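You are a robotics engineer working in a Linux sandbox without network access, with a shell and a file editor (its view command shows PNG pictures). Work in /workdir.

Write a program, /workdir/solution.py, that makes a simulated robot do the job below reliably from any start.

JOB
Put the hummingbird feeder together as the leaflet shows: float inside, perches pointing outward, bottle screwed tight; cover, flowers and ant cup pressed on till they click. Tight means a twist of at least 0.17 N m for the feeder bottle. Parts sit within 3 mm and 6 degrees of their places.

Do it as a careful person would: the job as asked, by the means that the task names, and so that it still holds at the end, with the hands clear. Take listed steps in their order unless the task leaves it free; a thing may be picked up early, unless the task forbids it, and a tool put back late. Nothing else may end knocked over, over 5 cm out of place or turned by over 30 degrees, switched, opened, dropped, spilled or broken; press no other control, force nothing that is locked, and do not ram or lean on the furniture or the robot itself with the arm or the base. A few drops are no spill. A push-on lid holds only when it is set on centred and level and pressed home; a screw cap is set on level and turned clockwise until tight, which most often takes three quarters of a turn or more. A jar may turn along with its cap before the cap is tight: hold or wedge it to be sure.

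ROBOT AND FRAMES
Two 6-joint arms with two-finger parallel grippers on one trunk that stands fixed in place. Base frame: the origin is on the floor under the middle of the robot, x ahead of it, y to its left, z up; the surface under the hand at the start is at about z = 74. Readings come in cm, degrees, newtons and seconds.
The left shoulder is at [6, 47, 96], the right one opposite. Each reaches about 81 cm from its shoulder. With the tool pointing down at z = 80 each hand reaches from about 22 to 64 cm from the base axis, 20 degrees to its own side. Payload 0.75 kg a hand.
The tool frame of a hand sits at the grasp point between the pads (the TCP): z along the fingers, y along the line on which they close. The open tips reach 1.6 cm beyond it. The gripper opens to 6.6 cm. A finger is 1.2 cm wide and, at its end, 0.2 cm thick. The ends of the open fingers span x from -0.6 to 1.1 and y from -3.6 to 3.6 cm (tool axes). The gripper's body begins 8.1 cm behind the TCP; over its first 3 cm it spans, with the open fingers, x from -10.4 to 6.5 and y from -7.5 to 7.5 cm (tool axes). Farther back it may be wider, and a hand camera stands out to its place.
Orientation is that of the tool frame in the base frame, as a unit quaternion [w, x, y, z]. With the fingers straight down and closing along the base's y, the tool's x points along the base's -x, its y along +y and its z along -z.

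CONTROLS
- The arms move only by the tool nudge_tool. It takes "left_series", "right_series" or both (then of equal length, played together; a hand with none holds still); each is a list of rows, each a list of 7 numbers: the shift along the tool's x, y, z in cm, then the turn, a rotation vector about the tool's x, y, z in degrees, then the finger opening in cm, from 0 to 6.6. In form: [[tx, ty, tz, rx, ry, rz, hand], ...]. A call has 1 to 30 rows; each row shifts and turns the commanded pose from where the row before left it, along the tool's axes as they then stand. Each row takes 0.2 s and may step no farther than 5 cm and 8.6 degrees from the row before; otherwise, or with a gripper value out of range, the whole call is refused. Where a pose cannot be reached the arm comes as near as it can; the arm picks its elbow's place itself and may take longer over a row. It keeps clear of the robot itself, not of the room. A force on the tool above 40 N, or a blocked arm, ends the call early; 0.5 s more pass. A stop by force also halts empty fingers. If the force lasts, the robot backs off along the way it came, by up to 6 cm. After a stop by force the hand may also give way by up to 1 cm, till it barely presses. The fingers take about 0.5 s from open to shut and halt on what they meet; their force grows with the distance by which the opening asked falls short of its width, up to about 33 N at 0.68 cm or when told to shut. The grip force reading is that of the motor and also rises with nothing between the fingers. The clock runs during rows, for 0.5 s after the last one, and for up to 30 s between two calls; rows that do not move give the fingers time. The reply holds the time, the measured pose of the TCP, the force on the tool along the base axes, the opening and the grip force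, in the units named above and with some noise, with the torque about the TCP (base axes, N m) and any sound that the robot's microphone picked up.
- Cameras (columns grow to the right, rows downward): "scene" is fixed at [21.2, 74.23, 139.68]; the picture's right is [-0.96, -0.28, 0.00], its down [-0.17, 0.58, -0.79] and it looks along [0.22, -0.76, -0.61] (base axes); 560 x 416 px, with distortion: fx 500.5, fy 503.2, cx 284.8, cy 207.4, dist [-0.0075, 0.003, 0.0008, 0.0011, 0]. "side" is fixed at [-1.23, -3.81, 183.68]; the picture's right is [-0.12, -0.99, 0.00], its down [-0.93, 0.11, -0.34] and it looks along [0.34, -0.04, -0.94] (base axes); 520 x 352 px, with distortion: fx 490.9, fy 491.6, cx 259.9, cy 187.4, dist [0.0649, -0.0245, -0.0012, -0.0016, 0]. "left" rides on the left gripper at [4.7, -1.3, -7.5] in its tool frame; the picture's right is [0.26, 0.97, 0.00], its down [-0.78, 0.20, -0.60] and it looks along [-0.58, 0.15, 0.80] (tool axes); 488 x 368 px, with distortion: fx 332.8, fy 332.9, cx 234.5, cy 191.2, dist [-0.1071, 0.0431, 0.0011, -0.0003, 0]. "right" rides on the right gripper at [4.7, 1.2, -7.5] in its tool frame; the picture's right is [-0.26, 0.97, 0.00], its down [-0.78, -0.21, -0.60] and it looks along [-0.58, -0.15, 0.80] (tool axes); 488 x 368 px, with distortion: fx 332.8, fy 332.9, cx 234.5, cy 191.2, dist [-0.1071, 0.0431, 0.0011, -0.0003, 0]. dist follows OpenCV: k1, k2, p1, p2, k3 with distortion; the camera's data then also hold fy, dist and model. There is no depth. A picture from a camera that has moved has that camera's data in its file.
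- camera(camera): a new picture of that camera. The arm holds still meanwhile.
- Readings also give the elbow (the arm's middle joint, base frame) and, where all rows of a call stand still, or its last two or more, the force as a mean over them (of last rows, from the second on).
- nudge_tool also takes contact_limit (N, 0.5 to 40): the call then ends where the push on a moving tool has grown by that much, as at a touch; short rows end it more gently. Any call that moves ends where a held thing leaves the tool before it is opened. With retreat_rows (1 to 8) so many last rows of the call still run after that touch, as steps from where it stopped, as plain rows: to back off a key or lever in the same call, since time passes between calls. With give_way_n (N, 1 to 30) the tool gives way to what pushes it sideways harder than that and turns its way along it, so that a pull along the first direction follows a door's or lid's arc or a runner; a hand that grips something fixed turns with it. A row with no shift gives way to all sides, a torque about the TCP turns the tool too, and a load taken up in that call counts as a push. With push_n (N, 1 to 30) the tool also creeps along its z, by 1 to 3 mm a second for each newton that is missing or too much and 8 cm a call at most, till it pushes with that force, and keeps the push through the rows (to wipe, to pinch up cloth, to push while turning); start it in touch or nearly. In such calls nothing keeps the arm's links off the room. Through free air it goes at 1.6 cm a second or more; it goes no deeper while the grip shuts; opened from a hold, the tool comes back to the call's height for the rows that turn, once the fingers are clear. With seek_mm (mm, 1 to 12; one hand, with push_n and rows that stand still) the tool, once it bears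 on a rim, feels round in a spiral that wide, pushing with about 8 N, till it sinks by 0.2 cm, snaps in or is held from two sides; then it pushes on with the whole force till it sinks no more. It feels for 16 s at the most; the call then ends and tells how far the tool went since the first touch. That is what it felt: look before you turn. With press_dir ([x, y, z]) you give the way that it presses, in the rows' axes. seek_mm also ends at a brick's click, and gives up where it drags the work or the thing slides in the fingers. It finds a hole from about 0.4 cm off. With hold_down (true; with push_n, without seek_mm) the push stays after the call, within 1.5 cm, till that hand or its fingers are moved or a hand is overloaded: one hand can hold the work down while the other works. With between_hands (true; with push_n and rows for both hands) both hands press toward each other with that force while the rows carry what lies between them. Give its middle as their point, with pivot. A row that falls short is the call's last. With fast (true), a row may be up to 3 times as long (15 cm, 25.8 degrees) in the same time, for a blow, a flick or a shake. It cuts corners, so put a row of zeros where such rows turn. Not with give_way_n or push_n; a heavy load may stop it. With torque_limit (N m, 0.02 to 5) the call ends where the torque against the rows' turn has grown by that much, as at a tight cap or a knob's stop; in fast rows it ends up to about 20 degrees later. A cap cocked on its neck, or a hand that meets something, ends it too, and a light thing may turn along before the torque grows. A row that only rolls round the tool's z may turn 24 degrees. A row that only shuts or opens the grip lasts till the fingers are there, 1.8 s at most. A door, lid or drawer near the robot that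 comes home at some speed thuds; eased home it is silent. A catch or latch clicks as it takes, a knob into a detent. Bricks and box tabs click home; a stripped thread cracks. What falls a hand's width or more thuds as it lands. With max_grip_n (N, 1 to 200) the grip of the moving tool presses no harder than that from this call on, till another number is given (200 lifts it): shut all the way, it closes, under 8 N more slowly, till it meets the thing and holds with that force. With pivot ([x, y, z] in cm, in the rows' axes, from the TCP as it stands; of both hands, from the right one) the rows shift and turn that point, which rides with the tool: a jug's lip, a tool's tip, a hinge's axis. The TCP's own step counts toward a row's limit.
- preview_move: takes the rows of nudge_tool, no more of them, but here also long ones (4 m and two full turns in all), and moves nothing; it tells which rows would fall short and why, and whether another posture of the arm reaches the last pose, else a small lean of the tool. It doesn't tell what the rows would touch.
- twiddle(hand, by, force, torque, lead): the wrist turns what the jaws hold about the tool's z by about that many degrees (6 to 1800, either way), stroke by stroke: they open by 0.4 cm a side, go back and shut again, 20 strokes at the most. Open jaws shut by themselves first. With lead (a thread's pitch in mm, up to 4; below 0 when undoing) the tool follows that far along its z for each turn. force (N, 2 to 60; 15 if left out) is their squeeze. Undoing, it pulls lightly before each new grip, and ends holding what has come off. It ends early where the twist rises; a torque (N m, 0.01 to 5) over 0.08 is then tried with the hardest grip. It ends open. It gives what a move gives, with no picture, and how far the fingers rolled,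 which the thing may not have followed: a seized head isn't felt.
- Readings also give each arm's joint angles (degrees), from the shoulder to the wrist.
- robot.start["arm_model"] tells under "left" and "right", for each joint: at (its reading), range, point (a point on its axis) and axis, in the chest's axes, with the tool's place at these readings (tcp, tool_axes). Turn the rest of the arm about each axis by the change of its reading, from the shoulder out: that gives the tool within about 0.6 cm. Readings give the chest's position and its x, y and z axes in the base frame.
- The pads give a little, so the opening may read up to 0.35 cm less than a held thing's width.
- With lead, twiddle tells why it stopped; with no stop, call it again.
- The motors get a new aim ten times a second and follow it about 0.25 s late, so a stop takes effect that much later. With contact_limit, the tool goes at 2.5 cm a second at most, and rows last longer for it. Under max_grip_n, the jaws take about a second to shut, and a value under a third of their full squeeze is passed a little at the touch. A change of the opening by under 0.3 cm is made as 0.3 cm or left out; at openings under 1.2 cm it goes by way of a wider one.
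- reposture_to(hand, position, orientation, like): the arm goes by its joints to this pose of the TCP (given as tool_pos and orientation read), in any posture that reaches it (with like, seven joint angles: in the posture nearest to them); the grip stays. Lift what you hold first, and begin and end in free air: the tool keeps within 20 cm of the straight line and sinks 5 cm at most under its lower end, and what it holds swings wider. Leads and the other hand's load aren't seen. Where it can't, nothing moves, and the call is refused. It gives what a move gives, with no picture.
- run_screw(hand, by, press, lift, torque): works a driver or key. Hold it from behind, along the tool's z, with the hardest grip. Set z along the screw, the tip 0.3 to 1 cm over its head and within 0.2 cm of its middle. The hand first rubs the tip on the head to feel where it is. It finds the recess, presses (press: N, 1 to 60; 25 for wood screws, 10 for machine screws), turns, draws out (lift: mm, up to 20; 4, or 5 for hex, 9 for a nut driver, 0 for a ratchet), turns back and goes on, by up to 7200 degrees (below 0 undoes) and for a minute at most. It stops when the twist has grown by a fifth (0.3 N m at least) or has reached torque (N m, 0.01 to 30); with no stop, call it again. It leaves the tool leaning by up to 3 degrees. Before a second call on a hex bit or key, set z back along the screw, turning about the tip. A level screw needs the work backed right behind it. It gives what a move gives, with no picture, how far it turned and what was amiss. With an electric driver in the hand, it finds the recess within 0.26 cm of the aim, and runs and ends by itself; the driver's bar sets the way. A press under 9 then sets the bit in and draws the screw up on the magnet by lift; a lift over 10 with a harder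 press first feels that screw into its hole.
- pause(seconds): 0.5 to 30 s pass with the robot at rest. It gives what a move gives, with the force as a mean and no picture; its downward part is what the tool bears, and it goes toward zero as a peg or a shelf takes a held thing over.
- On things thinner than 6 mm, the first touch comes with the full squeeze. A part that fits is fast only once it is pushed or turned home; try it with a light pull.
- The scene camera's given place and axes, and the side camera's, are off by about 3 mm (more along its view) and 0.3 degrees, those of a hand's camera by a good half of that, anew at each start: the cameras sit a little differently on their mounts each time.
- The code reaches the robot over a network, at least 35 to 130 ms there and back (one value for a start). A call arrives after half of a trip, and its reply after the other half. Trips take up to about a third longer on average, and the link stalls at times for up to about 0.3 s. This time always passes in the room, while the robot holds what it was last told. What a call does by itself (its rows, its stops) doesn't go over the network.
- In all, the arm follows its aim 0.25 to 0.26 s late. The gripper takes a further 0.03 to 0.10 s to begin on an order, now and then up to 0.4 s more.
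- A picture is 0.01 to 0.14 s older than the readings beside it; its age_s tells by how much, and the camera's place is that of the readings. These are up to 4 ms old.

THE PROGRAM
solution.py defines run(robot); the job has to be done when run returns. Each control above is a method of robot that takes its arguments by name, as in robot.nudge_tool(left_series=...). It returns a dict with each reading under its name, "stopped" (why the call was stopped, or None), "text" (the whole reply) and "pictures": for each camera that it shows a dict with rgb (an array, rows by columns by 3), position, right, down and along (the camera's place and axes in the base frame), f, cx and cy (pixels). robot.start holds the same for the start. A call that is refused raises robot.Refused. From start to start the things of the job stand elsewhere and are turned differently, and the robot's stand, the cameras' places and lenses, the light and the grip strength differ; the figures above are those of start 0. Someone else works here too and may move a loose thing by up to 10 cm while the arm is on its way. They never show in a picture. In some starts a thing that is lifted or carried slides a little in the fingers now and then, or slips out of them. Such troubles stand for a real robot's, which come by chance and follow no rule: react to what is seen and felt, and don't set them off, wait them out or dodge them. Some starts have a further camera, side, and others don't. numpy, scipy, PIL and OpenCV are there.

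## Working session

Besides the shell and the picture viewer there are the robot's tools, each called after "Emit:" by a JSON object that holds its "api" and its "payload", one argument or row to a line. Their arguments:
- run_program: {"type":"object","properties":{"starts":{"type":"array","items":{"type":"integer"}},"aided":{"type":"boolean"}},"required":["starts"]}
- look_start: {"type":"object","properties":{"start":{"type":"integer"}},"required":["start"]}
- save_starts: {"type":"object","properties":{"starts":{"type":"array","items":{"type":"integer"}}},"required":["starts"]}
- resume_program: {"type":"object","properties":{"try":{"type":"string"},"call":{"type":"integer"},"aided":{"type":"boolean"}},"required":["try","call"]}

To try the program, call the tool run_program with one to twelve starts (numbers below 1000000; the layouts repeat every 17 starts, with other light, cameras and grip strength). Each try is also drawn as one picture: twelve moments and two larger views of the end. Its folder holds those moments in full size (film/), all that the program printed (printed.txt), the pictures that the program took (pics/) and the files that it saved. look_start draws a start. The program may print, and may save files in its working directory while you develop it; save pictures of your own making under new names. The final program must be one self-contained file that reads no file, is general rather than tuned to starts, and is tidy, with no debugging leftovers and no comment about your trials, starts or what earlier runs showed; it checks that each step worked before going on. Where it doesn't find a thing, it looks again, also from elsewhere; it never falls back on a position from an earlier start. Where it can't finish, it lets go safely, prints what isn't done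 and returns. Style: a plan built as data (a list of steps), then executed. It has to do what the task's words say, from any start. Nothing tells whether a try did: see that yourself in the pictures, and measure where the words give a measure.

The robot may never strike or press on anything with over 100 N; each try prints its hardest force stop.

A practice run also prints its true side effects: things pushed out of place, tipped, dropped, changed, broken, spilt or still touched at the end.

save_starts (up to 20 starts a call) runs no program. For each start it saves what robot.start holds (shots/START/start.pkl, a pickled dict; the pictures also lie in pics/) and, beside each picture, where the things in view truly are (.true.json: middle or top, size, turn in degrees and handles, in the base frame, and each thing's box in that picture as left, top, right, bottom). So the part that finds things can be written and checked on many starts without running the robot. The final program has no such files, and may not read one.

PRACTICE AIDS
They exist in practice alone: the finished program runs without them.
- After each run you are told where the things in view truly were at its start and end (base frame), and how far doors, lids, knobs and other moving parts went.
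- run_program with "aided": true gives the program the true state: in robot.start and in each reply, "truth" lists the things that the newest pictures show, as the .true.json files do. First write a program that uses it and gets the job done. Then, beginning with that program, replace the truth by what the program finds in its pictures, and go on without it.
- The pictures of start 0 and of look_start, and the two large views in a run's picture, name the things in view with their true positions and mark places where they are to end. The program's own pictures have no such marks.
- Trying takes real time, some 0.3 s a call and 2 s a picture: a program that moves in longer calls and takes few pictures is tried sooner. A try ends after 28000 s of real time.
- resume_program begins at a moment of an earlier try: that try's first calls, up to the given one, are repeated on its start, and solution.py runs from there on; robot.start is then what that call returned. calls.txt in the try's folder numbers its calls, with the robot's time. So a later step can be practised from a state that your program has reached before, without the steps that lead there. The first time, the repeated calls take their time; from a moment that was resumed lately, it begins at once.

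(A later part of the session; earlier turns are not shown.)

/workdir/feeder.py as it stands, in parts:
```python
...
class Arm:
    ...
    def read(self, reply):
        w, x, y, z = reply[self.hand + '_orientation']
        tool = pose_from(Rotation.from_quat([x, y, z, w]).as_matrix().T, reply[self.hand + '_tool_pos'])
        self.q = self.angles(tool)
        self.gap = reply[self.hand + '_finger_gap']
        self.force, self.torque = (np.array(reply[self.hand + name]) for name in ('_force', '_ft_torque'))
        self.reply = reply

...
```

```bash
cd /workdir && cat src/60_scene.py src/50_room.py; cat exp.py dry.py mix.py h4.py
```

```text
# ---------------------------------------------------------------- knowing where things are

FEEDER_MARKS = lathe((8.5, 1), (6, 2.6), sides=12)
SLIDES = twisted(shift(PAD), grid((-0.8, -0.4, 0, 0.4, 0.8), [0], (-0.4, 0, 0.4, 0.8), [0], (-30, -12, 0, 12, 30), [0])) @ shift(-PAD)


def marks_of(thing):
    """A few points spread over a thing."""
    points = thing.kind.looks.points
    return apply(thing.pose, points[::1 + len(points) // 40])


class Scene(Room):
    """The room together with the ways of finding things in it and of keeping track of them."""

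    def __init__(self, robot):
        super().__init__(robot)
        self.table = np.array([[18, -80], [90, 80]])
        self.leaflet = fixture('leaflet', (0, 1), (-1, 1), (0, 1), shift([200, 0, 0]))
        self.feeder = self.cover_seat = None

    def all_of(self, kind):
        return [thing for thing in self.things if thing.kind is kind]

    def mounted(self, kind):
        return [thing for thing in self.all_of(kind) if thing.holder is self.feeder]

    def loose(self, kind):
        return [thing for thing in self.all_of(kind) if thing.holder is None]

    def empty_seats(self, joint):
        """For each seat that is still empty, the poses in which a part may sit in it."""
        seats = self.cover_seat @ joint.seats if joint.on_cover else joint.seats
        return [self.feeder.pose @ seat @ about_z(joint.spins) for seat in seats
                if all(norm(origin(seat) - origin(part.place)) > 1 for part in self.mounted(joint.kind))]

    def tall_things(self, beside):
        return [bottle for bottle in self.all_of(BOTTLE) if not bottle.is_on(beside)]

    def on_table_top(self, spot):
        behind = apply(inv(self.leaflet.pose), spot)[0]
        return (spot[:2] > self.table[0]).all() and (spot[:2] < self.table[1]).all() and (behind[0] < 0 or abs(behind[1]) > 21)

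    def sight(self, view, thing):
        """A view with the pixels that tell nothing about this thing: what is before it or of its colour."""
        eye = origin(view.camera)

        def hides(other):
            if other is thing or other.kind in BLOCKS:
                return False
            if other.kind.colour == thing.kind.colour or (other.kind.colour, thing.kind.colour) == ('red', 'pink'):
                return True
            if thing.is_on(other) or thing.is_on(view.arm):
                return False
            if other is self.feeder and (thing.lost or norm((thing.centre - other.centre)[:2]) < 8):
                return False
            return other.is_on(thing) or norm(other.centre - eye) < norm(thing.centre - eye)

        return view, view.hiding(filter(hides, self.things))

    def spotted(self, kind, views, known, spread=RESTING):
        """Matches of a kind to whatever the known things leave unexplained in the views, the surest first."""
        matches = []
        for view in views:
            hidden = view.hiding([thing for thing in known if thing.kind not in BLOCKS] + [self.leaflet], 5)
            for blob in candidates(view, kind, hidden, self.on_table_top):
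                match = recognise([(view, hidden)], kind, blob, spread)
                if match.score > 0.5:
                    match.score *= min(1, 0.55 + 0.5 * in_sight(view, kind, match.pose, hidden))
                    matches.append(match)
        return sorted(matches, key=lambda match: -match.score)

    def discover(self, kind, views):
        """Adds the parts of a kind that are still missing and that the views show."""
        for match in self.spotted(kind, views, self.things):
            thing = Thing(kind, match.pose)
            apart = all(other.distance(thing.centre[None]) > 0.4 * kind.looks.radius
                        for other in self.things if other.kind not in BLOCKS)
            if match.score > 0.45 and apart and len(self.all_of(kind)) < kind.count:
                thing.lost = match.score < 0.65 or thing.lies_oddly
                self.things.append(thing)

    # the first look round

    def sweep(self, arm, aside):
        """Pictures of an arm's half of the table from above."""
        side, views = arm.side, []
        near = [shift([24, (y + aside) * side, 99]) @ turn(Y, 14) for y in (58, 41, 23, 5)]
        far = [shift([42, (y + aside) * side, 100]) @ turn(Z, -side * yaw) @ turn(Y, -4)
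               for y, yaw in ((8, 8), (25, 0), (41, 0), (58, 0))]
        self.use(arm)
        arm.grip(OPEN)
        for pose in near + far:
            self.go(arm, arm.solve(pose @ DOWN))
            views.append(self.photograph(arm))
        return views

    def calibrate(self):
        """Looks at the base in many postures, which shows how the arms differ from their readings."""
        calibration, base = Calibration(self.arms), self.feeder
        for arm in self.arms[::-1]:
            self.use(arm)
            postures, used = [], 0
            while used < 8 and len(postures) < 13:
                postures.append(self.viewpoint(arm, apply(base.pose, FEEDER_MARKS), (23, 34), postures, slant=50))
                self.go(arm, postures[-1])
                view = self.photograph(arm)
                match = self.search(base, [(view, view.blocked)], LOOSE, LOOSE)
                if match.score > 0.7 and match.points > 100:
                    change = twist_to(base.pose, match.pose)
                    if not calibration.stays or norm(change[[0, 1, 5]] / [1, 1, 6]) > (1 if used > 1 else 5):
                        calibration.begin_stay(match.pose)
                    calibration.add(view, match)
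                    base.pose, used = calibration.stays[-1], used + 1
            if used < 5:
                raise Trouble(f'the {arm.hand} camera does not see the base')

    def survey(self):
        """Calibrates both arms and finds the furniture and all parts."""
        self.things, self.feeder, views = [], None, []
        self.furniture[2:] = [fixture('things', (18, 100), (-100, 100), (0, 88)),
                              fixture('leaflet', (0, 30), (-100, 100), (0, 31), shift([48, 0, TABLE]) @ turn(Y, 29.7))]
        for aside in (0, 8, 4):
            for arm in self.arms:
                views += self.sweep(arm, aside)
                remove_cast(arm, [view for view in views if view.arm is arm])
            if self.feeder is None:
                match = best_of(self.spotted(BASE, views, [], LOOSE))
                if match.score < 0.7:
                    continue
                self.feeder = Thing(BASE, on_table(BASE, levelled(match.pose)))
                self.things.append(self.feeder)
                self.calibrate()
                self.table = np.array(find_table(views))
                self.leaflet = find_leaflet(views, self.table[1, 0])
            for kind in PARTS[1:]:
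                self.discover(kind, views)
            if all(len(self.all_of(kind)) == kind.count for kind in PARTS):
                break
        if self.feeder is None:
            raise Trouble('the base is nowhere to be seen')
        self.things += find_blocks(views, self.things, self.on_table_top)
        (_, right), (far, left) = self.table
        self.furniture[2:] = [self.leaflet, fixture('wall', (far, 200), (-200, 200), (0, 200)),
                              fixture('ledge', (far - 7, 200), (-200, 200), (96, 200)),
                              fixture('neighbour', (0, 200), (-200, right), (0, 92)),
                              fixture('neighbour', (0, 200), (left, 200), (0, 92))]

    # looking again

    def feeder_stands_flat(self):
        pose = self.feeder.pose
        return abs(pose[2, 3] - TABLE) < 0.8 and angle_between(axis_of(pose), Z) < 4

    def blobs_near(self, thing, sight, reach=16):
        view, hidden = sight
        return candidates(view, thing.kind, hidden, lambda spot: norm((spot - thing.centre)[:2]) < reach and self.on_table_top(spot))

    def search(self, thing, sights, near, anew):
        """The best match of a thing close to where it was or, failing that, in its neighbourhood."""
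        kind = thing.kind
        match = refine(sights, kind, thing.pose, near)
        if match.score < 0.8 or thing.lost and thing is not self.feeder:
            blobs_near = self.blobs_near(thing, sights[-1])
            other = best_of(recognise(sights, kind, blob, anew) for blob in blobs_near)
            if max(match.score, other.score) < 0.75 and len(sights) > 1:
                turns = ANY_TURN if kind in (PERCH, FLOWER, FLOAT) else None
                odd = best_of(recognise(sights, kind, blob, LOOSE, turns) for blob in blobs_near)
                other = odd if odd.score > other.score + 0.05 else other
            match = other if other.score > match.score + 0.03 else match
        match.pose = spun_like(kind, match.pose, thing.pose)
        return match

    def locate(self, thing, views):
        """Updates a thing's pose from pictures; returns how well they show it there, or 0 if they do not."""
        level = thing is self.feeder and self.feeder_stands_flat()
        if level:
            thing.pose = on_table(BASE, levelled(thing.pose))
        match = self.search(thing, [self.sight(view, thing) for view in views], LEVEL if level else KNOWN, RESTING)
        if match.score < 0.55 or match.points < (50 if thing is self.feeder else 25):
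            return 0
        thing.pose = match.pose
        return match.score

    def inspect(self, arm, thing):
        """Looks at a thing from near, and if it is gone, round about from higher up."""
        self.use(arm)
        if not self.load(arm):
            self.open_if_free(arm, OPEN)
        size, expected, postures, views, there = thing.kind.looks.radius, thing.centre, [], [], True
        for attempt in range(8):
            points, distances = marks_of(thing), (13 + size, 18 + size)
            if not there:
                points, distances = thing.centre + lathe((5, 0), (11, 0), sides=12), (27, 36)
            postures.append(self.viewpoint(arm, points, distances, postures, 35, self.tall_things(thing)))
            self.go(arm, postures[-1])
            views = views[-1:] + [self.photograph(arm)]
            there = self.locate(thing, views)
            plain = there > 0.75 and thing.kind is not PERCH and not thing.lies_oddly and norm(thing.centre - expected) < 1.5
            if there and len(views) > 1 or plain and not attempt:
                thing.lost = False
                return
            if not there:
                sight = self.sight(views[-1], thing)
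                there = len(views) > 1 and self.locate(thing, views[-1:]) or self.blobs_near(thing, sight, 3)
                views = views if there or self.blobs_near(thing, sight) else []
        if thing is not self.feeder:
            self.things.remove(thing)
        raise Trouble(f'the {thing.kind.name} is not where it was')

    def measure_held(self, view, thing):
        """Fits the part between the fingers: as it was or, if that suits the picture badly, as it may have slid."""
        kind, tool, (_, hidden) = thing.kind, view.arm.pose, self.sight(view, thing)
        match = fit([(view, hidden)], kind, thing.pose, HELD, (8, 5, 3, 2), tool[:3, :3], worth=25)
        if match.share < 0.85:
            poses = tool @ SLIDES @ thing.place
            overlaps = [overlap(view.covered(pose, kind.solids), view.coloured(kind.colour), hidden) for pose in poses]
            slid = max((fit([(view, hidden)], kind, pose, SLID, (14, 9, 5, 3, 2), tool[:3, :3], worth=50)
                        for pose in (thing.pose, *poses[np.argsort(overlaps)[-2:]])), key=lambda match: match.share)
            if slid.share > max(match.share + 0.15, 0.6) and slid.points > 1.1 * match.points:
                match = slid
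        if match.share > 0.35 and match.points >= 15:
            thing.pose = match.pose
        return match

    def sits(self, view, thing):
        """Whether a picture shows a part in the place where it has been put; None if that place is hidden."""
        view, hidden = self.sight(view, thing)
        if in_sight(view, thing.kind, thing.pose, hidden) > 0.3:
            match = refine([(view, hidden)], thing.kind, thing.pose, SEATED)
            return min(match.score, match.share - 0.05) > 0.55
# ---------------------------------------------------------------- the room and moving through it

class Room:
    """Everything the hands can run into, and safe ways between those things."""

    def __init__(self, robot):
        self.arms = [Arm(robot, 'left'), Arm(robot, 'right')]
        self.things = []
        self.furniture = [fixture('table', (-50, 150), (-150, 150), (0, TABLE)),
                          fixture('platform', (-30, 18.5), (-64, 64), (0, 83.6))]
        self.random = np.random.default_rng(0)

    def load(self, arm):
        return [thing for thing in self.things if thing.is_on(arm)]

    def obstacles(self, *spared):
        return self.furniture + [thing for thing in self.things if not any(thing.is_on(one) for one in spared)]

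    def load_points(self, root):
        """Points on a thing, or a hand's load, with all that is fixed to it, in the root's frame."""
        points = [apply(inv(root.pose) @ thing.pose, thing.kind.bulk.points[::1 + len(thing.kind.bulk.points) // 120])
                  for thing in self.things if thing.is_on(root)]
        return np.vstack([np.zeros((0, 3))] + points)

    @staticmethod
    def room_for(points, obstacles):
        """The least distance from each set of points to the obstacles."""
        return np.min([obstacle.distance(points).min(-1, initial=99) for obstacle in obstacles], 0)

    def clearance(self, arm, postures, gap, obstacles, load=np.zeros((0, 3))):
        """The free room round the arm in each posture; its bulky links count as a little larger."""
        frames = arm.chain(postures + arm.error[:6])
        forearm = np.moveaxis(np.linspace(origin(frames[2]), origin(frames[3]), 8), 0, -2)
        tips = apply(frames[-1], np.vstack([finger_points(round(gap, 1)), load]))
        return np.minimum(self.room_for(tips, obstacles),
                          np.minimum(self.room_for(apply(frames[-1], HAND_BODY), obstacles) - 0.6,
                                     self.room_for(forearm, obstacles) - 5))

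    def route(self, arm, goal):
        """Postures that lead to the goal: out of the tight spot, across as low as is safe, and in again."""
        obstacles, load = self.obstacles(arm), self.load_points(arm)
        ends = np.array([arm.q, goal])
        margin = min(1.3, *self.clearance(arm, ends, arm.gap, obstacles, load) - 0.15)
        tools = arm.tool(ends)
        inward = unit((arm.shoulder - origin(tools)) * [1, 1, 0])

        def free(a, b, margin):
            postures = np.linspace(a, b, int(np.abs(a - b) @ [0.7, 0.7, 0.6, 0.3, 0.3, 0.15]) + 2)
            return all(self.clearance(arm, part, arm.gap, obstacles, load).min() > margin
                       for part in (postures[2::4], postures) if len(part))

        @cache
        def via(end, rise, back):
            height = max(origin(tools)[:, 2].min() + rise - tools[end, 2, 3], 0)
< truncated lines 286-309 >
...le:
            if tries == 1 or 'blocked' not in str(arm.reply['stopped']) or norm(arm.force) > 12:
                raise
            self.go(arm, goal, tries - 1)

    def open_if_free(self, arm, gap, *spared):
        """Opens the fingers this far if there is room for them."""
        if arm.gap < gap - 0.4 and self.clearance(arm, arm.q[None], gap, self.obstacles(*spared))[0] > 0.15:
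            arm.grip(gap)

    def park(self, arm):
        if norm(arm.q - arm.rest) > 6:
            self.go(arm, arm.rest)

    def use(self, arm):
        """Gets the other arm out of the way."""
        self.park(next(other for other in self.arms if other is not arm))

    def best_view(self, arm, tools, points, cost):
        """The free posture, for one of these poses, that is cheapest and shows most of the points."""
        postures, hidden = arm.solve(tools), finger_mask(arm, arm.gap)
        for thing in self.load(arm):
            hidden |= silhouette(arm.lens, arm.picture_size, inv(arm.pose @ arm.eye) @ thing.pose, thing.kind.bulk.solids)
        hidden[:8] = hidden[-8:] = hidden[:, :8] = hidden[:, -8:] = 1
        cost = cost(postures) + 12 * sample(hidden, project(arm.lens, apply(inv(tools @ arm.eye), points))).mean(1)
        obstacles, load = self.obstacles(arm), self.load_points(arm)
        for chunk in np.array_split(np.argsort(cost)[:min(np.isfinite(cost).sum(), 600)], 30):
            free = chunk[self.clearance(arm, postures[chunk], arm.gap, obstacles, load) > 1.5]
            if len(free):
                return postures[free[0]]
        raise Trouble(f'the {arm.hand} arm has nowhere to look from')

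    def viewpoint(self, arm, points, distances, unlike=(), slant=45, past=()):
        """A posture from which the camera sees the points, `past` some tall things, other than the given postures."""
        count = 4000
        tools = rot(self.random.normal(0, 18, (count, 3)) * [1, 1, 0]) @ turn(Z, self.random.uniform(0, 360, count)) @ DOWN
        spots = np.c_[self.random.uniform(0.15, 0.85, (count, 2)) * arm.picture_size, np.ones(count)]
        rays = unit(np.einsum('nij,nj->ni', (tools @ arm.eye)[:, :3, :3], spots @ inv(arm.lens).T))
        places = points.mean(0) - rays * self.random.uniform(*distances, (count, 1))

        def cost(postures):
            novelty = norm((postures[:, None] - np.reshape(unlike, (-1, 6))) * [1, 1.5, 1.5, 1, 1, 0.5]).min(1, initial=90)
            sight_lines = points.mean(0) - rays[:, None] * np.arange(2, 20, 2)[:, None]
            blocked = sum(5 * (thing.distance(sight_lines).min(1) < 1.5) for thing in past)
            return blocked + np.maximum(angle_between(rays, -Z) - slant, 0) / 5 + norm(postures - arm.q) / 120 - novelty / 25

        return self.best_view(arm, shift(places - origin(tools @ arm.eye)) @ tools, points, cost)

    def side_step(self, arm, pose, points):
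        """A posture close to this pose of the tool, and hardly turned from it, from which the camera sees the points."""
        steps = self.random.normal(0, 1, (3000, 6)) * [4, 4, 4, 4, 4, 4] * self.random.uniform(0.2, 2, (3000, 1))
        return self.best_view(arm, twisted(pose, steps), points, lambda postures: norm(postures - arm.solve(pose)) / 7)

    def photograph(self, arm):
        return View(arm, arm.robot.camera(camera=arm.hand)['pictures'][arm.hand])
"""helpers for experiments on the robot"""
import os; os.environ['OMP_NUM_THREADS']=os.environ['OPENBLAS_NUM_THREADS']='1'
import sys; sys.path.insert(0,'/workdir')
from dev import *
import feeder as F, state, traceback
from feeder import *
def show(v,g=.7): return np.uint8(np.clip(255*(np.maximum(v.image,0)/255)**g,0,255)).copy()
def overlay(im,v,pose,solids,col=(0,255,255)):
    p,n=v.outline(pose,solids)
    for x,y in project(v.lens,p):
        if 0<=y<im.shape[0]-1 and 0<=x<im.shape[1]-1: im[int(round(y)),int(round(x))]=col
def instrument(cls,P):
    """log calls of the main methods; save overlays of each picture with the state after it was used"""
    os.makedirs('ov',exist_ok=True); last=[]
    def draw(S):
        if last:
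            v,n=last[0]; im=show(v)
            for t in S.things:
                if t.kind not in BLOCKS and norm(t.centre-origin(v.camera))<45 and apply(inv(v.camera),t.centre)[0,2]>3:
                    pose=v.arm.tool(v.q)@inv(v.arm.pose)@t.pose if t.is_on(v.arm) else t.pose
                    for sol in [t.kind.solids]+list(t.kind.patches.values()): overlay(im,v,pose,sol,(255,0,255) if t.is_on(v.arm) else (0,255,255))
            cv2.imwrite('ov/%03d.png'%n,im[...,::-1])
    def err(th):
        name={'feeder':'base'}.get(th.kind.name,th.kind.name); ts=[t for t in P.truth or [] if NAMES.get(t['name'])==name]
        if not ts: return ''
        c=apply(th.pose,np.array({'perch':[1.4,0,-.75],'bottle':[0,0,6.35],'ant cup':[0,0,1.9],'base':[0,0,1.3]}.get(name,th.kind.looks.centre)))[0]
        t=min(ts,key=lambda t:norm(c-t['centre'])); return 'ERR %s tilt %.0f/%s'%((c-t['centre']).round(1),angle_between(axis_of(th.pose),Z),t['tilt'])
    def wrap(name):
        f=getattr(cls,name)
        def g(S,*a,**k):
            th=next((x for x in a if isinstance(x,Thing)),None); before=th.pose if th else None
            r=f(S,*a,**k)
            if name=='photograph': last[:]=[(r,P.n)]; draw(S)
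            elif name=='search': F.SCORE='score %.2f share %.2f pts %d'%(r.score,r.share,r.points)
            elif name in('next_move','better_site','clearing'):
                m=r; tl=lambda T:round(angle_between(axis_of(T),-Z))
                P.note('MOVE',name,'%.1f'%m.cost,*((m.thing.kind.name,m.arm.hand,'w',m.grip.width,'tilts',tl(m.thing.pose@m.grasp),tl(m.goal@m.grasp),'from',m.thing.centre,'up',m.thing.pose[2,:3],'to',origin(m.goal),'RELAY' if m.rest is not None else '') if m.arm else ()))
            else:
                P.note(name,th.kind.name,r if name in('locate','sits') else '%.2f/%d'%(r.share,r.points),twist_to(before,th.pose),F.SCORE if name=='locate' else F.LAST if name=='sits' else '',err(th)); draw(S)
            return r
        setattr(cls,name,g)
    for n in ('photograph','locate','measure_held','sits','search','next_move','better_site','clearing'): wrap(n)
    F.SCORE=F.LAST=''; ofit=F.fit
    def fit(*a,**k):
        m=ofit(*a,**k); F.LAST='share %.2f pts %d'%(m.share,m.points); return m
    F.fit=fit
    osink=cls.sink; oaim=Arm.aim_at; trace=[]
    def aim_at(s,aim):
        oaim(s,aim)
        if trace: trace.append('%.2f,%.2f,%.2f/%.0f,%.0f,%.0f'%(*(-s.miss(trace[0])),*s.force))
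    Arm.aim_at=aim_at
    def sink(arm,home,joint):
        trace[:]=[home]
        try: r=osink(arm,home,joint); P.note('SINK %.2f snapped %d'%r,' '.join(trace[1:])); return r
        finally: trace.clear()
    cls.sink=staticmethod(sink); ostroke=cls.stroke
    def stroke(S,arm):
        r=ostroke(S,arm); P.note('STROKE %.0f %.2f z %.2f'%(*r,arm.pose[2,3])); return r
    cls.stroke=stroke; ogrip=Arm.grip
    def grip(s,o):
        ogrip(s,o)
        if o==0: P.note('grip',s.hand,s.gap,s.force,s.reply[s.hand+'_grasp_force'])
    Arm.grip=grip
    osend=Arm.send
    def send(s,rows,**k):
        r=osend(s,rows,**k)
        odd={a:b for a,b in r.items() if not a.startswith(('left_','right_','chest','left joints allow','right joints allow')) and a not in('text','pictures','clock','truth','stops so far') and not a.startswith('stopped in') and b is not None}
        if odd and odd!={'heard':'snap'}: P.note('  send',s.hand,len(rows),{a:(np.round(b,2) if a=='press_dir' else b) for a,b in k.items()},'gap',s.gap,'F',r[s.hand+'_force'],'T',r[s.hand+'_ft_torque'],odd)
        return r
    Arm.send=send
def rel(S,thing):
    """thing in the feeder's frame"""
    T=inv(S.feeder.pose)@thing.pose; return np.r_[origin(T),rotvec(T)]
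def checkpoint(S,P,name,extra=None):
    state.save(F,S,f'state_{P.n}.pkl',extra); P.note('CHECKPOINT',name,P.n)

def resumed(cls,P,run,n):
    S,extra=state.restore(F,cls,P,f'/workdir/runs/{run}/state_{n}.pkl'); P.n=n; return S,extra

def full(robot,resume=None,first=None):
    """the plan with checkpoints; resume=(run,call)"""
    P=Proxy(robot); instrument(Assembler,P); S=Assembler(P); i0=0
    if resume: S,i0=resumed(Assembler,P,*resume)
    def pr(*a): P.note('PRINT',*a)
    F.print=pr; count=[]; osucc=F.succeeds
    def succeeds(robot,action,*a):
        r=osucc(robot,action,*a)
        if not r:
            state.save(F,S,f'trouble_{P.n}.pkl',i); count.append(i)
            if count.count(i)>3 or P.clock>1500: raise RuntimeError('enough')
        return r
    F.succeeds=succeeds
    try:
        for i,step in list(enumerate(PLAN))[i0 if first is None else first:]:
            P.note('STEP',i,step.name); state.save(F,S,f'state_{P.n}.pkl',i)
            if not carry_out(P,S,step): P.note('FAILED'); print('FAILED',step.name); carry_out(P,S,PLAN[-1]); return
            if i==0: P.note('found',[(t.kind.name[:3],*t.centre[:2].round().tolist()) for t in S.things])
        P.note('DONE'); print('done')
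    except Exception: P.note(traceback.format_exc()); print('CRASH',PLAN[i].name,traceback.format_exc()[-60:])
"""dry.py run... : plans the whole job offline from the state after the survey (no physics); 'mix' = random new layouts"""
import os; os.environ['OMP_NUM_THREADS']=os.environ['OPENBLAS_NUM_THREADS']='1'
from h4 import *
def first_state(r):
    f=sorted(glob.glob(f'runs/{r}/state_*.pkl'),key=lambda s:int(s.split('_')[-1][:-4]))[1]
    return state.restore(F,Assembler,None,f)[0]
def teleport(S,arm,pose):
    q=arm.solve(pose)
    if np.isnan(q).any(): raise Trouble('unreachable')
    if not S.route(arm,q):
        if not S.route(arm,arm.rest): raise Trouble('no way out')
        arm.q=arm.rest
        if not S.route(arm,q): raise Trouble('no way in')
    arm.q=q
def carry(S,m,lift):
    arm,t=m.arm,m.thing
    for a in S.arms:
        if a is not arm: a.gap=OPEN; teleport(S,a,shift([30,55*a.side,102])@DOWN)
    arm.gap=m.grip.gap; teleport(S,arm,t.pose@m.grasp@shift(-HOVER*Z)); arm.q=arm.solve(t.pose@m.grasp); t.give_to(arm); arm.gap=m.grip.width
    arm.q=arm.solve(shift(3*Z)@arm.pose); teleport(S,arm,shift(lift*Z)@m.goal@m.grasp); arm.q=arm.solve(m.goal@m.grasp); t.give_to(None); arm.q=arm.solve(arm.pose@shift(-HOVER*Z))
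def dry(S):
    out=[]
    def mount(j,n):
        for _ in range(8):
            if len(S.mounted(j.kind))>=n: return
            g=goals_for(S,j); m=S.next_move(S.loose(j.kind),g); m=m if m.arm else S.clearing(S.loose(j.kind),g); t=m.thing
            if t is None: raise Trouble('no move for '+j.kind.name)
            out.append('%s%s%d/%d%s'%(t.kind.name[:3],m.arm.hand[0].upper(),tl(t.pose@m.grasp),tl(m.goal@m.grasp),'' if m.rest is None else '>'))
            carry(S,m,3 if m.rest is not None else g.lift)
            if m.rest is None: t.give_to(S.feeder)
            else: t.pose=m.rest
        raise Trouble('endless')
    try:
        for step in PLAN[1:]:
            a=step.action
            if a is Assembler.mount: mount(step.arguments[0],(step.arguments+(1,))[1])
            elif a is Assembler.close_base:
                mount(COVER_ON_BASE,1); S.things=[t for t in S.things if t.holder is not S.feeder]; S.cover_seat=COVER_ON_BASE.seats[0]; S.feeder.kind=covered_base(S.cover_seat)
            elif a is Assembler.bring_within_reach:
                j,later,gain=(step.arguments+((),6)[len(step.arguments)-1:]); m=S.better_site(j,later)
                if m.cost<=-gain: out.append('[%.0f %s %d/%d ->%.0f,%.0f]'%(m.cost,m.arm.hand[0].upper(),tl(m.thing.pose@m.grasp),tl(m.goal@m.grasp),*m.goal[:2,3])); carry(S,m,3)
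            elif a is Assembler.tighten_bottle:
                arm=min(S.arms,key=lambda arm:distance_from(arm,S.feeder.centre)); out.append('screw%.0f'%distance_from(arm,S.feeder.centre))
                for h in (OVER_BOTTLE,LOW_ON_BOTTLE):
                    q=arm.solve(S.feeder.pose@shift(h*Z)@about_z(72)@DOWN); q=q[np.isfinite(q[:,0])]
                    if len(q)<55: raise Trouble('screw unreachable')
                    c=S.clearance(arm,q,OPEN,S.obstacles(S.feeder)).min()
                    if c<.5: out.append('TIGHT%.1f'%c)
                S.mounted(BOTTLE)[0].place=shift(-.75*Z)@BOTTLE_IN_NECK.seats[0]
    except Trouble as e: out.append('!!! %s (%s)'%(e,step.name))
    return ' '.join(out)
if __name__=='__main__':
    for r in sys.argv[1:]:
        S=first_state(r); t0=time.time(); c=S.feeder.centre
        print(r,'base %.0f,%.0f'%(c[0],c[1]),dry(S),'%.0fs'%(time.time()-t0),flush=True)
"""mix.py seed0 seed1 : dry runs on made-up layouts"""
from dry import *
RUNS='033_start45 030_start31 030_start34 030_start35 030_start36 030_start37 030_start39 030_start41 030_start42 030_start46 033_start32 033_start33 033_start38 033_start40 033_start43 033_start44 033_start47'.split()
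BOX={'base':((-16,-4),(-29,-24)),'cover':((-19,-10),(-5,14)),'float':((-24,14),(-24,20)),'flower':((-24,14),(-34,20)),'perch':((-24,17),(-75,-17)),'ant cup':((-8,19),(-69,-50)),'bottle':((-18,17),(-72,-11))}
def layout(seed):
    rng=np.random.default_rng(seed); S=first_state(RUNS[seed%17])
    fb=[t for t in S.things if t.kind is BLOCKS[1]]; fb=fb[0].centre[:2] if fb else origin(S.leaflet.pose)[:2]+[-7,21]
    keep=[t for t in S.things if t.kind in BLOCKS or t.kind is BOTTLE and t.pose[2,2]>.9]
    todo=[t for t in S.things if t not in keep]
    for t in todo:
        for _ in range(2000):
            xy=fb+[rng.uniform(*b) for b in BOX[t.kind.name]]
            rest=t.kind.rests[1 if t.kind is BOTTLE else 0]
            t.pose=on_table(t.kind,shift([*xy,0])@turn(Z,rng.uniform(0,360))@rest@shift(-t.kind.looks.centre))
            pts=apply(t.pose,t.kind.bulk.points)
            if pts[:,0].min()>max(20,S.table[0,0]-1) and pts[:,0].max()<S.table[1,0]-1 and pts[:,1].min()>S.table[0,1]+2 and S.on_table_top(t.centre) and min(distance_from(a,t.centre) for a in S.arms)<72 \
               and all(min(o.distance(pts).min(),t.distance(apply(o.pose,o.kind.bulk.points)).min())>(1.8 if o.kind in BLOCKS or t.kind is not BASE else 2.5) for o in keep+[S.leaflet]): break
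        t.lost=False; keep.append(t)
    return S
if __name__=='__main__':
    for seed in range(int(sys.argv[1]),int(sys.argv[2])):
        S=layout(seed); t0=time.time(); c=S.feeder.centre
        try: r=dry(S)
        except Exception as e: r='!!! CRASH %r'%e
        print(seed,'base %.0f,%.0f'%(c[0],c[1]),r,'%.0fs'%(time.time()-t0),flush=True)
from rv import *
import time
def trouble(run,n): return state.restore(F,Assembler,None,f'runs/{run}/trouble_{n}.pkl')[0]
def goals_for(S,joint):
    return Goals.of(joint,np.concatenate(S.empty_seats(joint)))
tl=lambda T:round(angle_between(axis_of(T),-Z))
def desc(m): return '%.1f '%m.cost+(f'{m.arm.hand} w{m.grip.width} tilts {tl(m.thing.pose@m.grasp)},{tl(m.goal@m.grasp)} to {origin(m.goal)} up {m.goal[2,:3]}' if m.arm else '')
def at(run,n): return state.restore(F,Assembler,None,f'runs/{run}/state_{n}.pkl')[0]
```

```bash
cd /workdir && python - <<'P'
s=open('state.py').read()
s=s.replace("    return S,extra","    S.__dict__.setdefault('shunned',[]); S.__dict__.setdefault('venture',None)\n    return S,extra")
open('state.py','w').write(s)
P
grep -h '!!!' scratch/mix_*.txt; wc -l scratch/mix_*.txt
(python dry.py 033_start45 030_start31 030_start34 030_start35 030_start36 030_start37 030_start39 030_start41 030_start42 > scratch/dry_a.txt 2>&1 &) 
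sed -n 45,85p src/50_room.py; cat src/35_recognition.py
```

```text
6 base 49,7 floL30/30 covL8/8 floL7/7 floL7/7 floL7/7 floL15/15 [-135 L 8/8 ->39,4] perR28/10 perR26/26> perR38/0 botR52/38> perR37/15> perL38/0 !!! no move for perch (set perch 4 in, pointing outward) 36s
10 base 39,6 floL0/0 covL7/7 floL0/0 floL8/8 floL7/7 floL0/0 perL23/15 perR38/0 perR7/7> perL28/10 perR7/7> perL28/10 botR45/45 !!! no way in (set the bottle into the neck) 32s
48 base 37,18 floL15/15 covL7/7 [-7 L 15/15 ->31,12] floL7/7 floL7/7 floL7/7 floL7/7 perR38/0 perR2/2> perR2/2> perR2/2> perR2/2> perR2/2> perR2/2> perR2/2> perR2/2> !!! endless (set perch 2 in, pointing outward) 52s
60 scratch/mix_a.txt
        inward = unit((arm.shoulder - origin(tools)) * [1, 1, 0])

        def free(a, b, margin):
            postures = np.linspace(a, b, int(np.abs(a - b) @ [0.7, 0.7, 0.6, 0.3, 0.3, 0.15]) + 2)
            return all(self.clearance(arm, part, arm.gap, obstacles, load).min() > margin
                       for part in (postures[2::4], postures) if len(part))

        @cache
        def via(end, rise, back):
            height = max(origin(tools)[:, 2].min() + rise - tools[end, 2, 3], 0)
            posture = arm.solve(shift(height * Z + back * inward[end]) @ tools[end]) if height or back else ends[end]
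            return posture if not np.isnan(posture).any() and free(ends[end], posture, margin) else None

        if norm(np.diff(origin(tools), axis=0))[0] < 8 and free(*ends, margin):
            return [goal]
        ways = grid((0, 1.5, 3, 5, 8, 12, 17, 23, 30), (0, 3, 8, 16), (0, 3, 8, 16))
        for wanted in (1.3, margin):
            for rise, out, back in ways[np.argsort(ways @ [1, 0.6, 0.6], kind='stable')]:
                first, second = via(0, rise, out), via(1, rise, back)
                if first is not None and second is not None and free(first, second, wanted):
                    return [first, first, second, second, goal]
        return []

    def go(self, arm, goal, tries=3):
        """Moves an arm to a posture, if need be by way of its rest; if it only stalls under its own weight, it sets off again."""
        path = self.route(arm, goal)
        if not path and (detour := self.route(arm, arm.rest)):
            arm.follow(detour)
            path = self.route(arm, goal)
        if not path:
            raise Trouble(f'the {arm.hand} arm has no free way')
        try:
            arm.follow(path)
        except Trouble:
            if tries == 1 or 'blocked' not in str(arm.reply['stopped']) or norm(arm.force) > 12:
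                raise
            self.go(arm, goal, tries - 1)

    def open_if_free(self, arm, gap, *spared):
        """Opens the fingers this far if there is room for them."""
        if arm.gap < gap - 0.4 and self.clearance(arm, arm.q[None], gap, self.obstacles(*spared))[0] > 0.15:
# ---------------------------------------------------------------- recognition

ANY_TURN = shift(np.zeros((900, 3)))
ANY_TURN[:, :3, :3] = Rotation.random(900, random_state=1).as_matrix()


def filled(mask):
    contours, _ = cv2.findContours(mask, cv2.RETR_EXTERNAL, cv2.CHAIN_APPROX_SIMPLE)
    return cv2.drawContours(mask.copy(), contours, -1, 1, cv2.FILLED)


def blobs(view, colour, hidden):
    """Connected patches of a colour, as masks."""
    mask = view.coloured(colour) & (1 - hidden)
    count, labels = cv2.connectedComponents(grown(mask, 4 if colour == 'green' else 1))
    areas = np.bincount(labels[mask > 0], minlength=count)
    return [filled(mask & (labels == label)) for label in np.flatnonzero(areas > 40)]


def middle(mask):
    moments = cv2.moments(mask)
    return np.array([moments['m10'], moments['m01']]) / max(moments['m00'], 1e-9)


def overlap(a, b, hidden):
    return np.count_nonzero(a & b & (1 - hidden)) / max(np.count_nonzero((a | b) & (1 - hidden)), 1)


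def on_table(kind, poses):
    """The poses raised or lowered till the part touches the table."""
    return shift(np.multiply.outer(TABLE - apply(poses, kind.bulk.points)[..., 2].min(-1), Z)) @ poses


def levelled(pose):
    """The pose turned the shortest way till its axis is upright."""
    return aligned(pose, axis_of(pose), Z)


def spun_like(kind, pose, before):
    """Of the poses that look the same, the one most like an earlier one; a round part lies with its y level."""
    spins = pose @ about_z(kind.symmetry or 720)
    if not kind.symmetry and abs(pose[2, 2]) < 0.8:
        return spins[spins[:, 2, 0].argmin()]
    return spins[norm(twist_to(spins, before)[:, 3:]).argmin()]


def resting_turns(kind):
    """The ways in which a part can lie on the table, in steps of yaw."""
    turns = []
    for rest in kind.rests:
        level = abs(rest[2, 2]) > 0.99
        span = 360 if not level else 360 / kind.symmetry if kind.symmetry and kind is not COVER else 1
        turns.append(turn(Z, np.arange(0, span, 15)) @ rest)
    return np.concatenate(turns)


def guesses(view, kind, blob, hidden, turns):
    """The few poses on the table, out of these turns, whose silhouettes lie best over the blob."""
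    centre, eye = middle(blob), inv(view.camera)
    turns = on_table(kind, turns)
    centres = apply(turns, kind.looks.centre)[:, 0]
    distance = norm(view.on_level(centre, centres[0, 2]) - origin(view.camera))
    zoom = 24 * distance / (kind.looks.radius * view.lens[0, 0])
    window = np.c_[zoom * np.eye(2), 40 - zoom * centre]
    lens, size = window @ view.lens, np.array([80, 80])
    blob = cv2.warpAffine(blob, window, (80, 80))
    hidden = cv2.warpAffine(hidden, window, (80, 80), borderValue=1)
    aims = np.tile(centre, (len(turns), 1))
    for _ in range(3):
        poses = shift(view.on_level(aims, centres[:, 2]) - centres) @ turns
        shapes = [silhouette(lens, size, eye @ pose, kind.solids) & (1 - hidden) for pose in poses]
        aims += [(middle(blob) - middle(shape)) / zoom * shape.any() for shape in shapes]
    scores = np.array([overlap(shape, blob, hidden) for shape in shapes])
    return [poses[index] for index in np.argsort(-scores)[:3 + len(turns) // 150]
            if scores[index] > max(0.3, scores.max() - 0.12)]


def spun_to_holes(view, kind, pose):
    """The pose turned about its axis so that the part's holes lie on dark spots."""
    poses = pose @ turn(Z, np.arange(-45, 45))
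    spots = view.pixels(apply(poses, np.mean(kind.patches['dark'], axis=1)))
    brightness = sample(view.image, spots).sum(-1)
    brightness = np.minimum(brightness / (np.median(brightness, axis=0) + 1), 1.1)
    return poses[np.where(sample(view.blocked, spots) == 0, brightness, 1).sum(1).argmin()]


def in_sight(view, kind, pose, hidden):
    """The share of a part's outline that is not hidden."""
    points, _ = view.outline(pose, kind.solids)
    return np.mean(sample(hidden, project(view.lens, points)[:, None]) == 0) if len(points) else 0.0


def refine(sights, kind, pose, spread):
    """Fits a part from a rough pose, and scores the result from 0 to 1 by its edges and its colour."""
    view = sights[-1][0]
    reach = int(np.clip(0.2 * kind.looks.radius * view.lens[0, 0] / norm(origin(pose) - origin(view.camera)), 3, 18))
    match = fit(sights, kind, pose, spread, (reach, reach // 2 + 1, reach // 3 + 2, 3, 2))
    if kind is COVER:
        match = fit(sights, kind, spun_to_holes(view, kind, match.pose), spread, (3, 2))
    shapes = [view.covered(match.pose, kind.solids) for view, _ in sights]
    colours = [filled(view.coloured(kind.colour) & grown(shape, reach)) for (view, _), shape in zip(sights, shapes)]
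    match.score = (match.share + overlap(np.vstack(shapes), np.vstack(colours), np.vstack([s[1] for s in sights]))) / 2
    match.score -= 0.03 * (match.pose[2, 2] < 0.5 and kind is not BOTTLE)
    return match


def best_of(matches):
    return max(matches, key=lambda match: match.score, default=Match(None, None, 0, 0))


def candidates(view, kind, hidden, allowed):
    """The blobs that are of the size of this kind of part and lie where `allowed` says."""
    found = []
    for blob in blobs(view, kind.colour, hidden):
        spot = view.on_level(middle(blob), TABLE + kind.looks.centre[2])
        size = np.sqrt(blob.sum() / np.pi) * norm(spot - origin(view.camera)) / view.lens[0, 0] / kind.looks.radius
        if 0.15 < size < 1.35 and allowed(spot):
            found.append(blob)
    return found


def raised(sights, kind, pose):
    """The pose moved toward the last camera till it suits all the sights: the part may lie on something."""
    toward = origin(sights[-1][0].camera) - apply(pose, kind.looks.centre)[0]
    return max(shift(np.outer(np.arange(0, 5, 0.3), toward / toward[2])) @ pose, key=lambda pose: sum(
        overlap(view.covered(pose, kind.solids), view.coloured(kind.colour), hidden) for view, hidden in sights))


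def recognise(sights, kind, blob, spread=RESTING, turns=None):
    """The best match of a part to a blob of the last of the sights."""
    view, hidden = sights[-1]
    poses = guesses(view, kind, blob, hidden, resting_turns(kind) if turns is None else turns)
    if spread is LOOSE and len(sights) > 1:
        poses = [raised(sights, kind, pose) for pose in poses]
    return best_of(refine(sights, kind, pose, spread) for pose in poses)


# ---------------------------------------------------------------- the table seen from above

CELL = 0.4
MAP = grid(np.arange(12, 92, CELL), np.arange(-84, 84, CELL), [TABLE]).reshape(200, 420, 3)


def from_above(views, height, measure):
    """The mean of a measure of the pictures, laid out on a level plane over the table."""
    total = count = 0
    for view in views:
        pixels = view.pixels(MAP + height * Z)
        seen = sample(view.blocked, pixels) == 0
        total, count = total + seen * measure(sample(view.image, pixels)), count + seen
    return np.float32(total / np.maximum(count, 1))


def step_along(image, axis):
    return np.roll(image, -2, axis) - np.roll(image, 2, axis)


def find_table(views):
    """The lowest and the highest x and y of the table top, which is greyer than all round it."""
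    def warmth(image):
        return (image[..., 0] - image[..., 2]) / (image.max(2) + 12)

    xs, ys = MAP[:, 0, 0], MAP[0, :, 1]
    tint = from_above(views, 0, warmth)
    ahead = np.clip(step_along(tint, 0), -0.1, 0.1)[:, np.abs(ys) < 60].mean(1)
    aside = np.median(np.clip(step_along(tint, 1), -0.3, 0.3)[(xs > 30) & (xs < 66)], 0)
    near = np.where((xs > 16) & (xs < 42), ahead, 0)
    far, right, left = ahead * ((xs > 58) & (xs < 90)), aside * (np.abs(ys + 63.5) < 18.5), aside * (np.abs(ys - 63.5) < 18.5)
    return (np.array([xs[near.argmin()] if near.min() < -0.05 else 18, ys[right.argmin()] if right.min() < -0.05 else -80]),
            np.array([xs[far.argmax()] if far.max() > 0.02 else 90, ys[left.argmax()] if left.max() > 0.05 else 80]))


def find_leaflet(views, wall):
    """The leaflet's board, found by the step to white along its lower edge."""
    steps = from_above(views, 0.2, lambda image: np.clip(step_along(np.log(image.min(2) + 10), 0), -0.2, 0.5))
    steps[(MAP[..., 0] < 42) | (MAP[..., 0] > wall - 5)] = 0
    best, along = (-np.inf,), np.arange(-62, 63)
    for yaw in range(-24, 25):
        line = np.zeros((61, 125), np.float32)
        cells = np.int32(np.round(np.outer(along, turn(Z, yaw)[:2, 1]))) + [30, 62]
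        line[cells[:, 0], cells[:, 1]] = np.where(np.abs(along) * CELL < 21, 1, -1)
        score = cv2.filter2D(steps, -1, line, borderType=cv2.BORDER_CONSTANT)
        best = max(best, (score.max(), yaw, score.argmax()))
    foot = shift(MAP.reshape(-1, 3)[best[2]]) @ turn(Z, best[1])
    return fixture('leaflet', (-0.3, 2), (-21.7, 21.7), (0, 31), foot @ turn(Y, 29.7))


def find_blocks(views, parts, allowed):
    """The wooden blocks on the table, on which parts may lie."""
    tan = np.uint8(from_above(views, 1.7, lambda image: has_colour(image, 'tan')) > 0.55)
    tan, blocks = cv2.morphologyEx(tan, cv2.MORPH_OPEN, np.ones((3, 3))), []
    for contour in (contour for mask in (cv2.morphologyEx(tan, cv2.MORPH_CLOSE, np.ones((7, 7))), tan)
                    for contour in cv2.findContours(mask, cv2.RETR_EXTERNAL, cv2.CHAIN_APPROX_SIMPLE)[0]):
        centre, size, yaw = cv2.minAreaRect(np.float32(MAP[contour[:, 0, 1], contour[:, 0, 0], :2]))
        spot = np.array([*centre, TABLE])
        if min(size) > 2.5 and 5 < max(size) < 25 and allowed(spot) and all(block.distance(spot[None]) > 1 for block in blocks):
            pose = shift(spot) @ turn(Z, yaw + 90 * (size[1] > size[0]))
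            sights = [(view, view.hiding(parts)) for view in views if in_sight(view, BLOCKS[2], pose, view.blocked) > 0.2]
            tries = [(kind, pose @ shift(along * X)) for kind in BLOCKS[:2] for along in (-1.5, 0, 1.5)]
            if max(size) < 12:
                tries = [(BLOCKS[2], shift(ahead * X) @ pose @ turn(Z, yaw)) for ahead in (0, 2.5) for yaw in (0, 30, 60)]
            fits = [(kind, refine(sights, kind, start, RESTING)) for kind, start in tries if sights]
            kind, match = max(fits, key=lambda entry: entry[1].score, default=(None, best_of([])))
            if match.score > 0.45:
                blocks.append(Thing(kind, match.pose))
    return blocks
```

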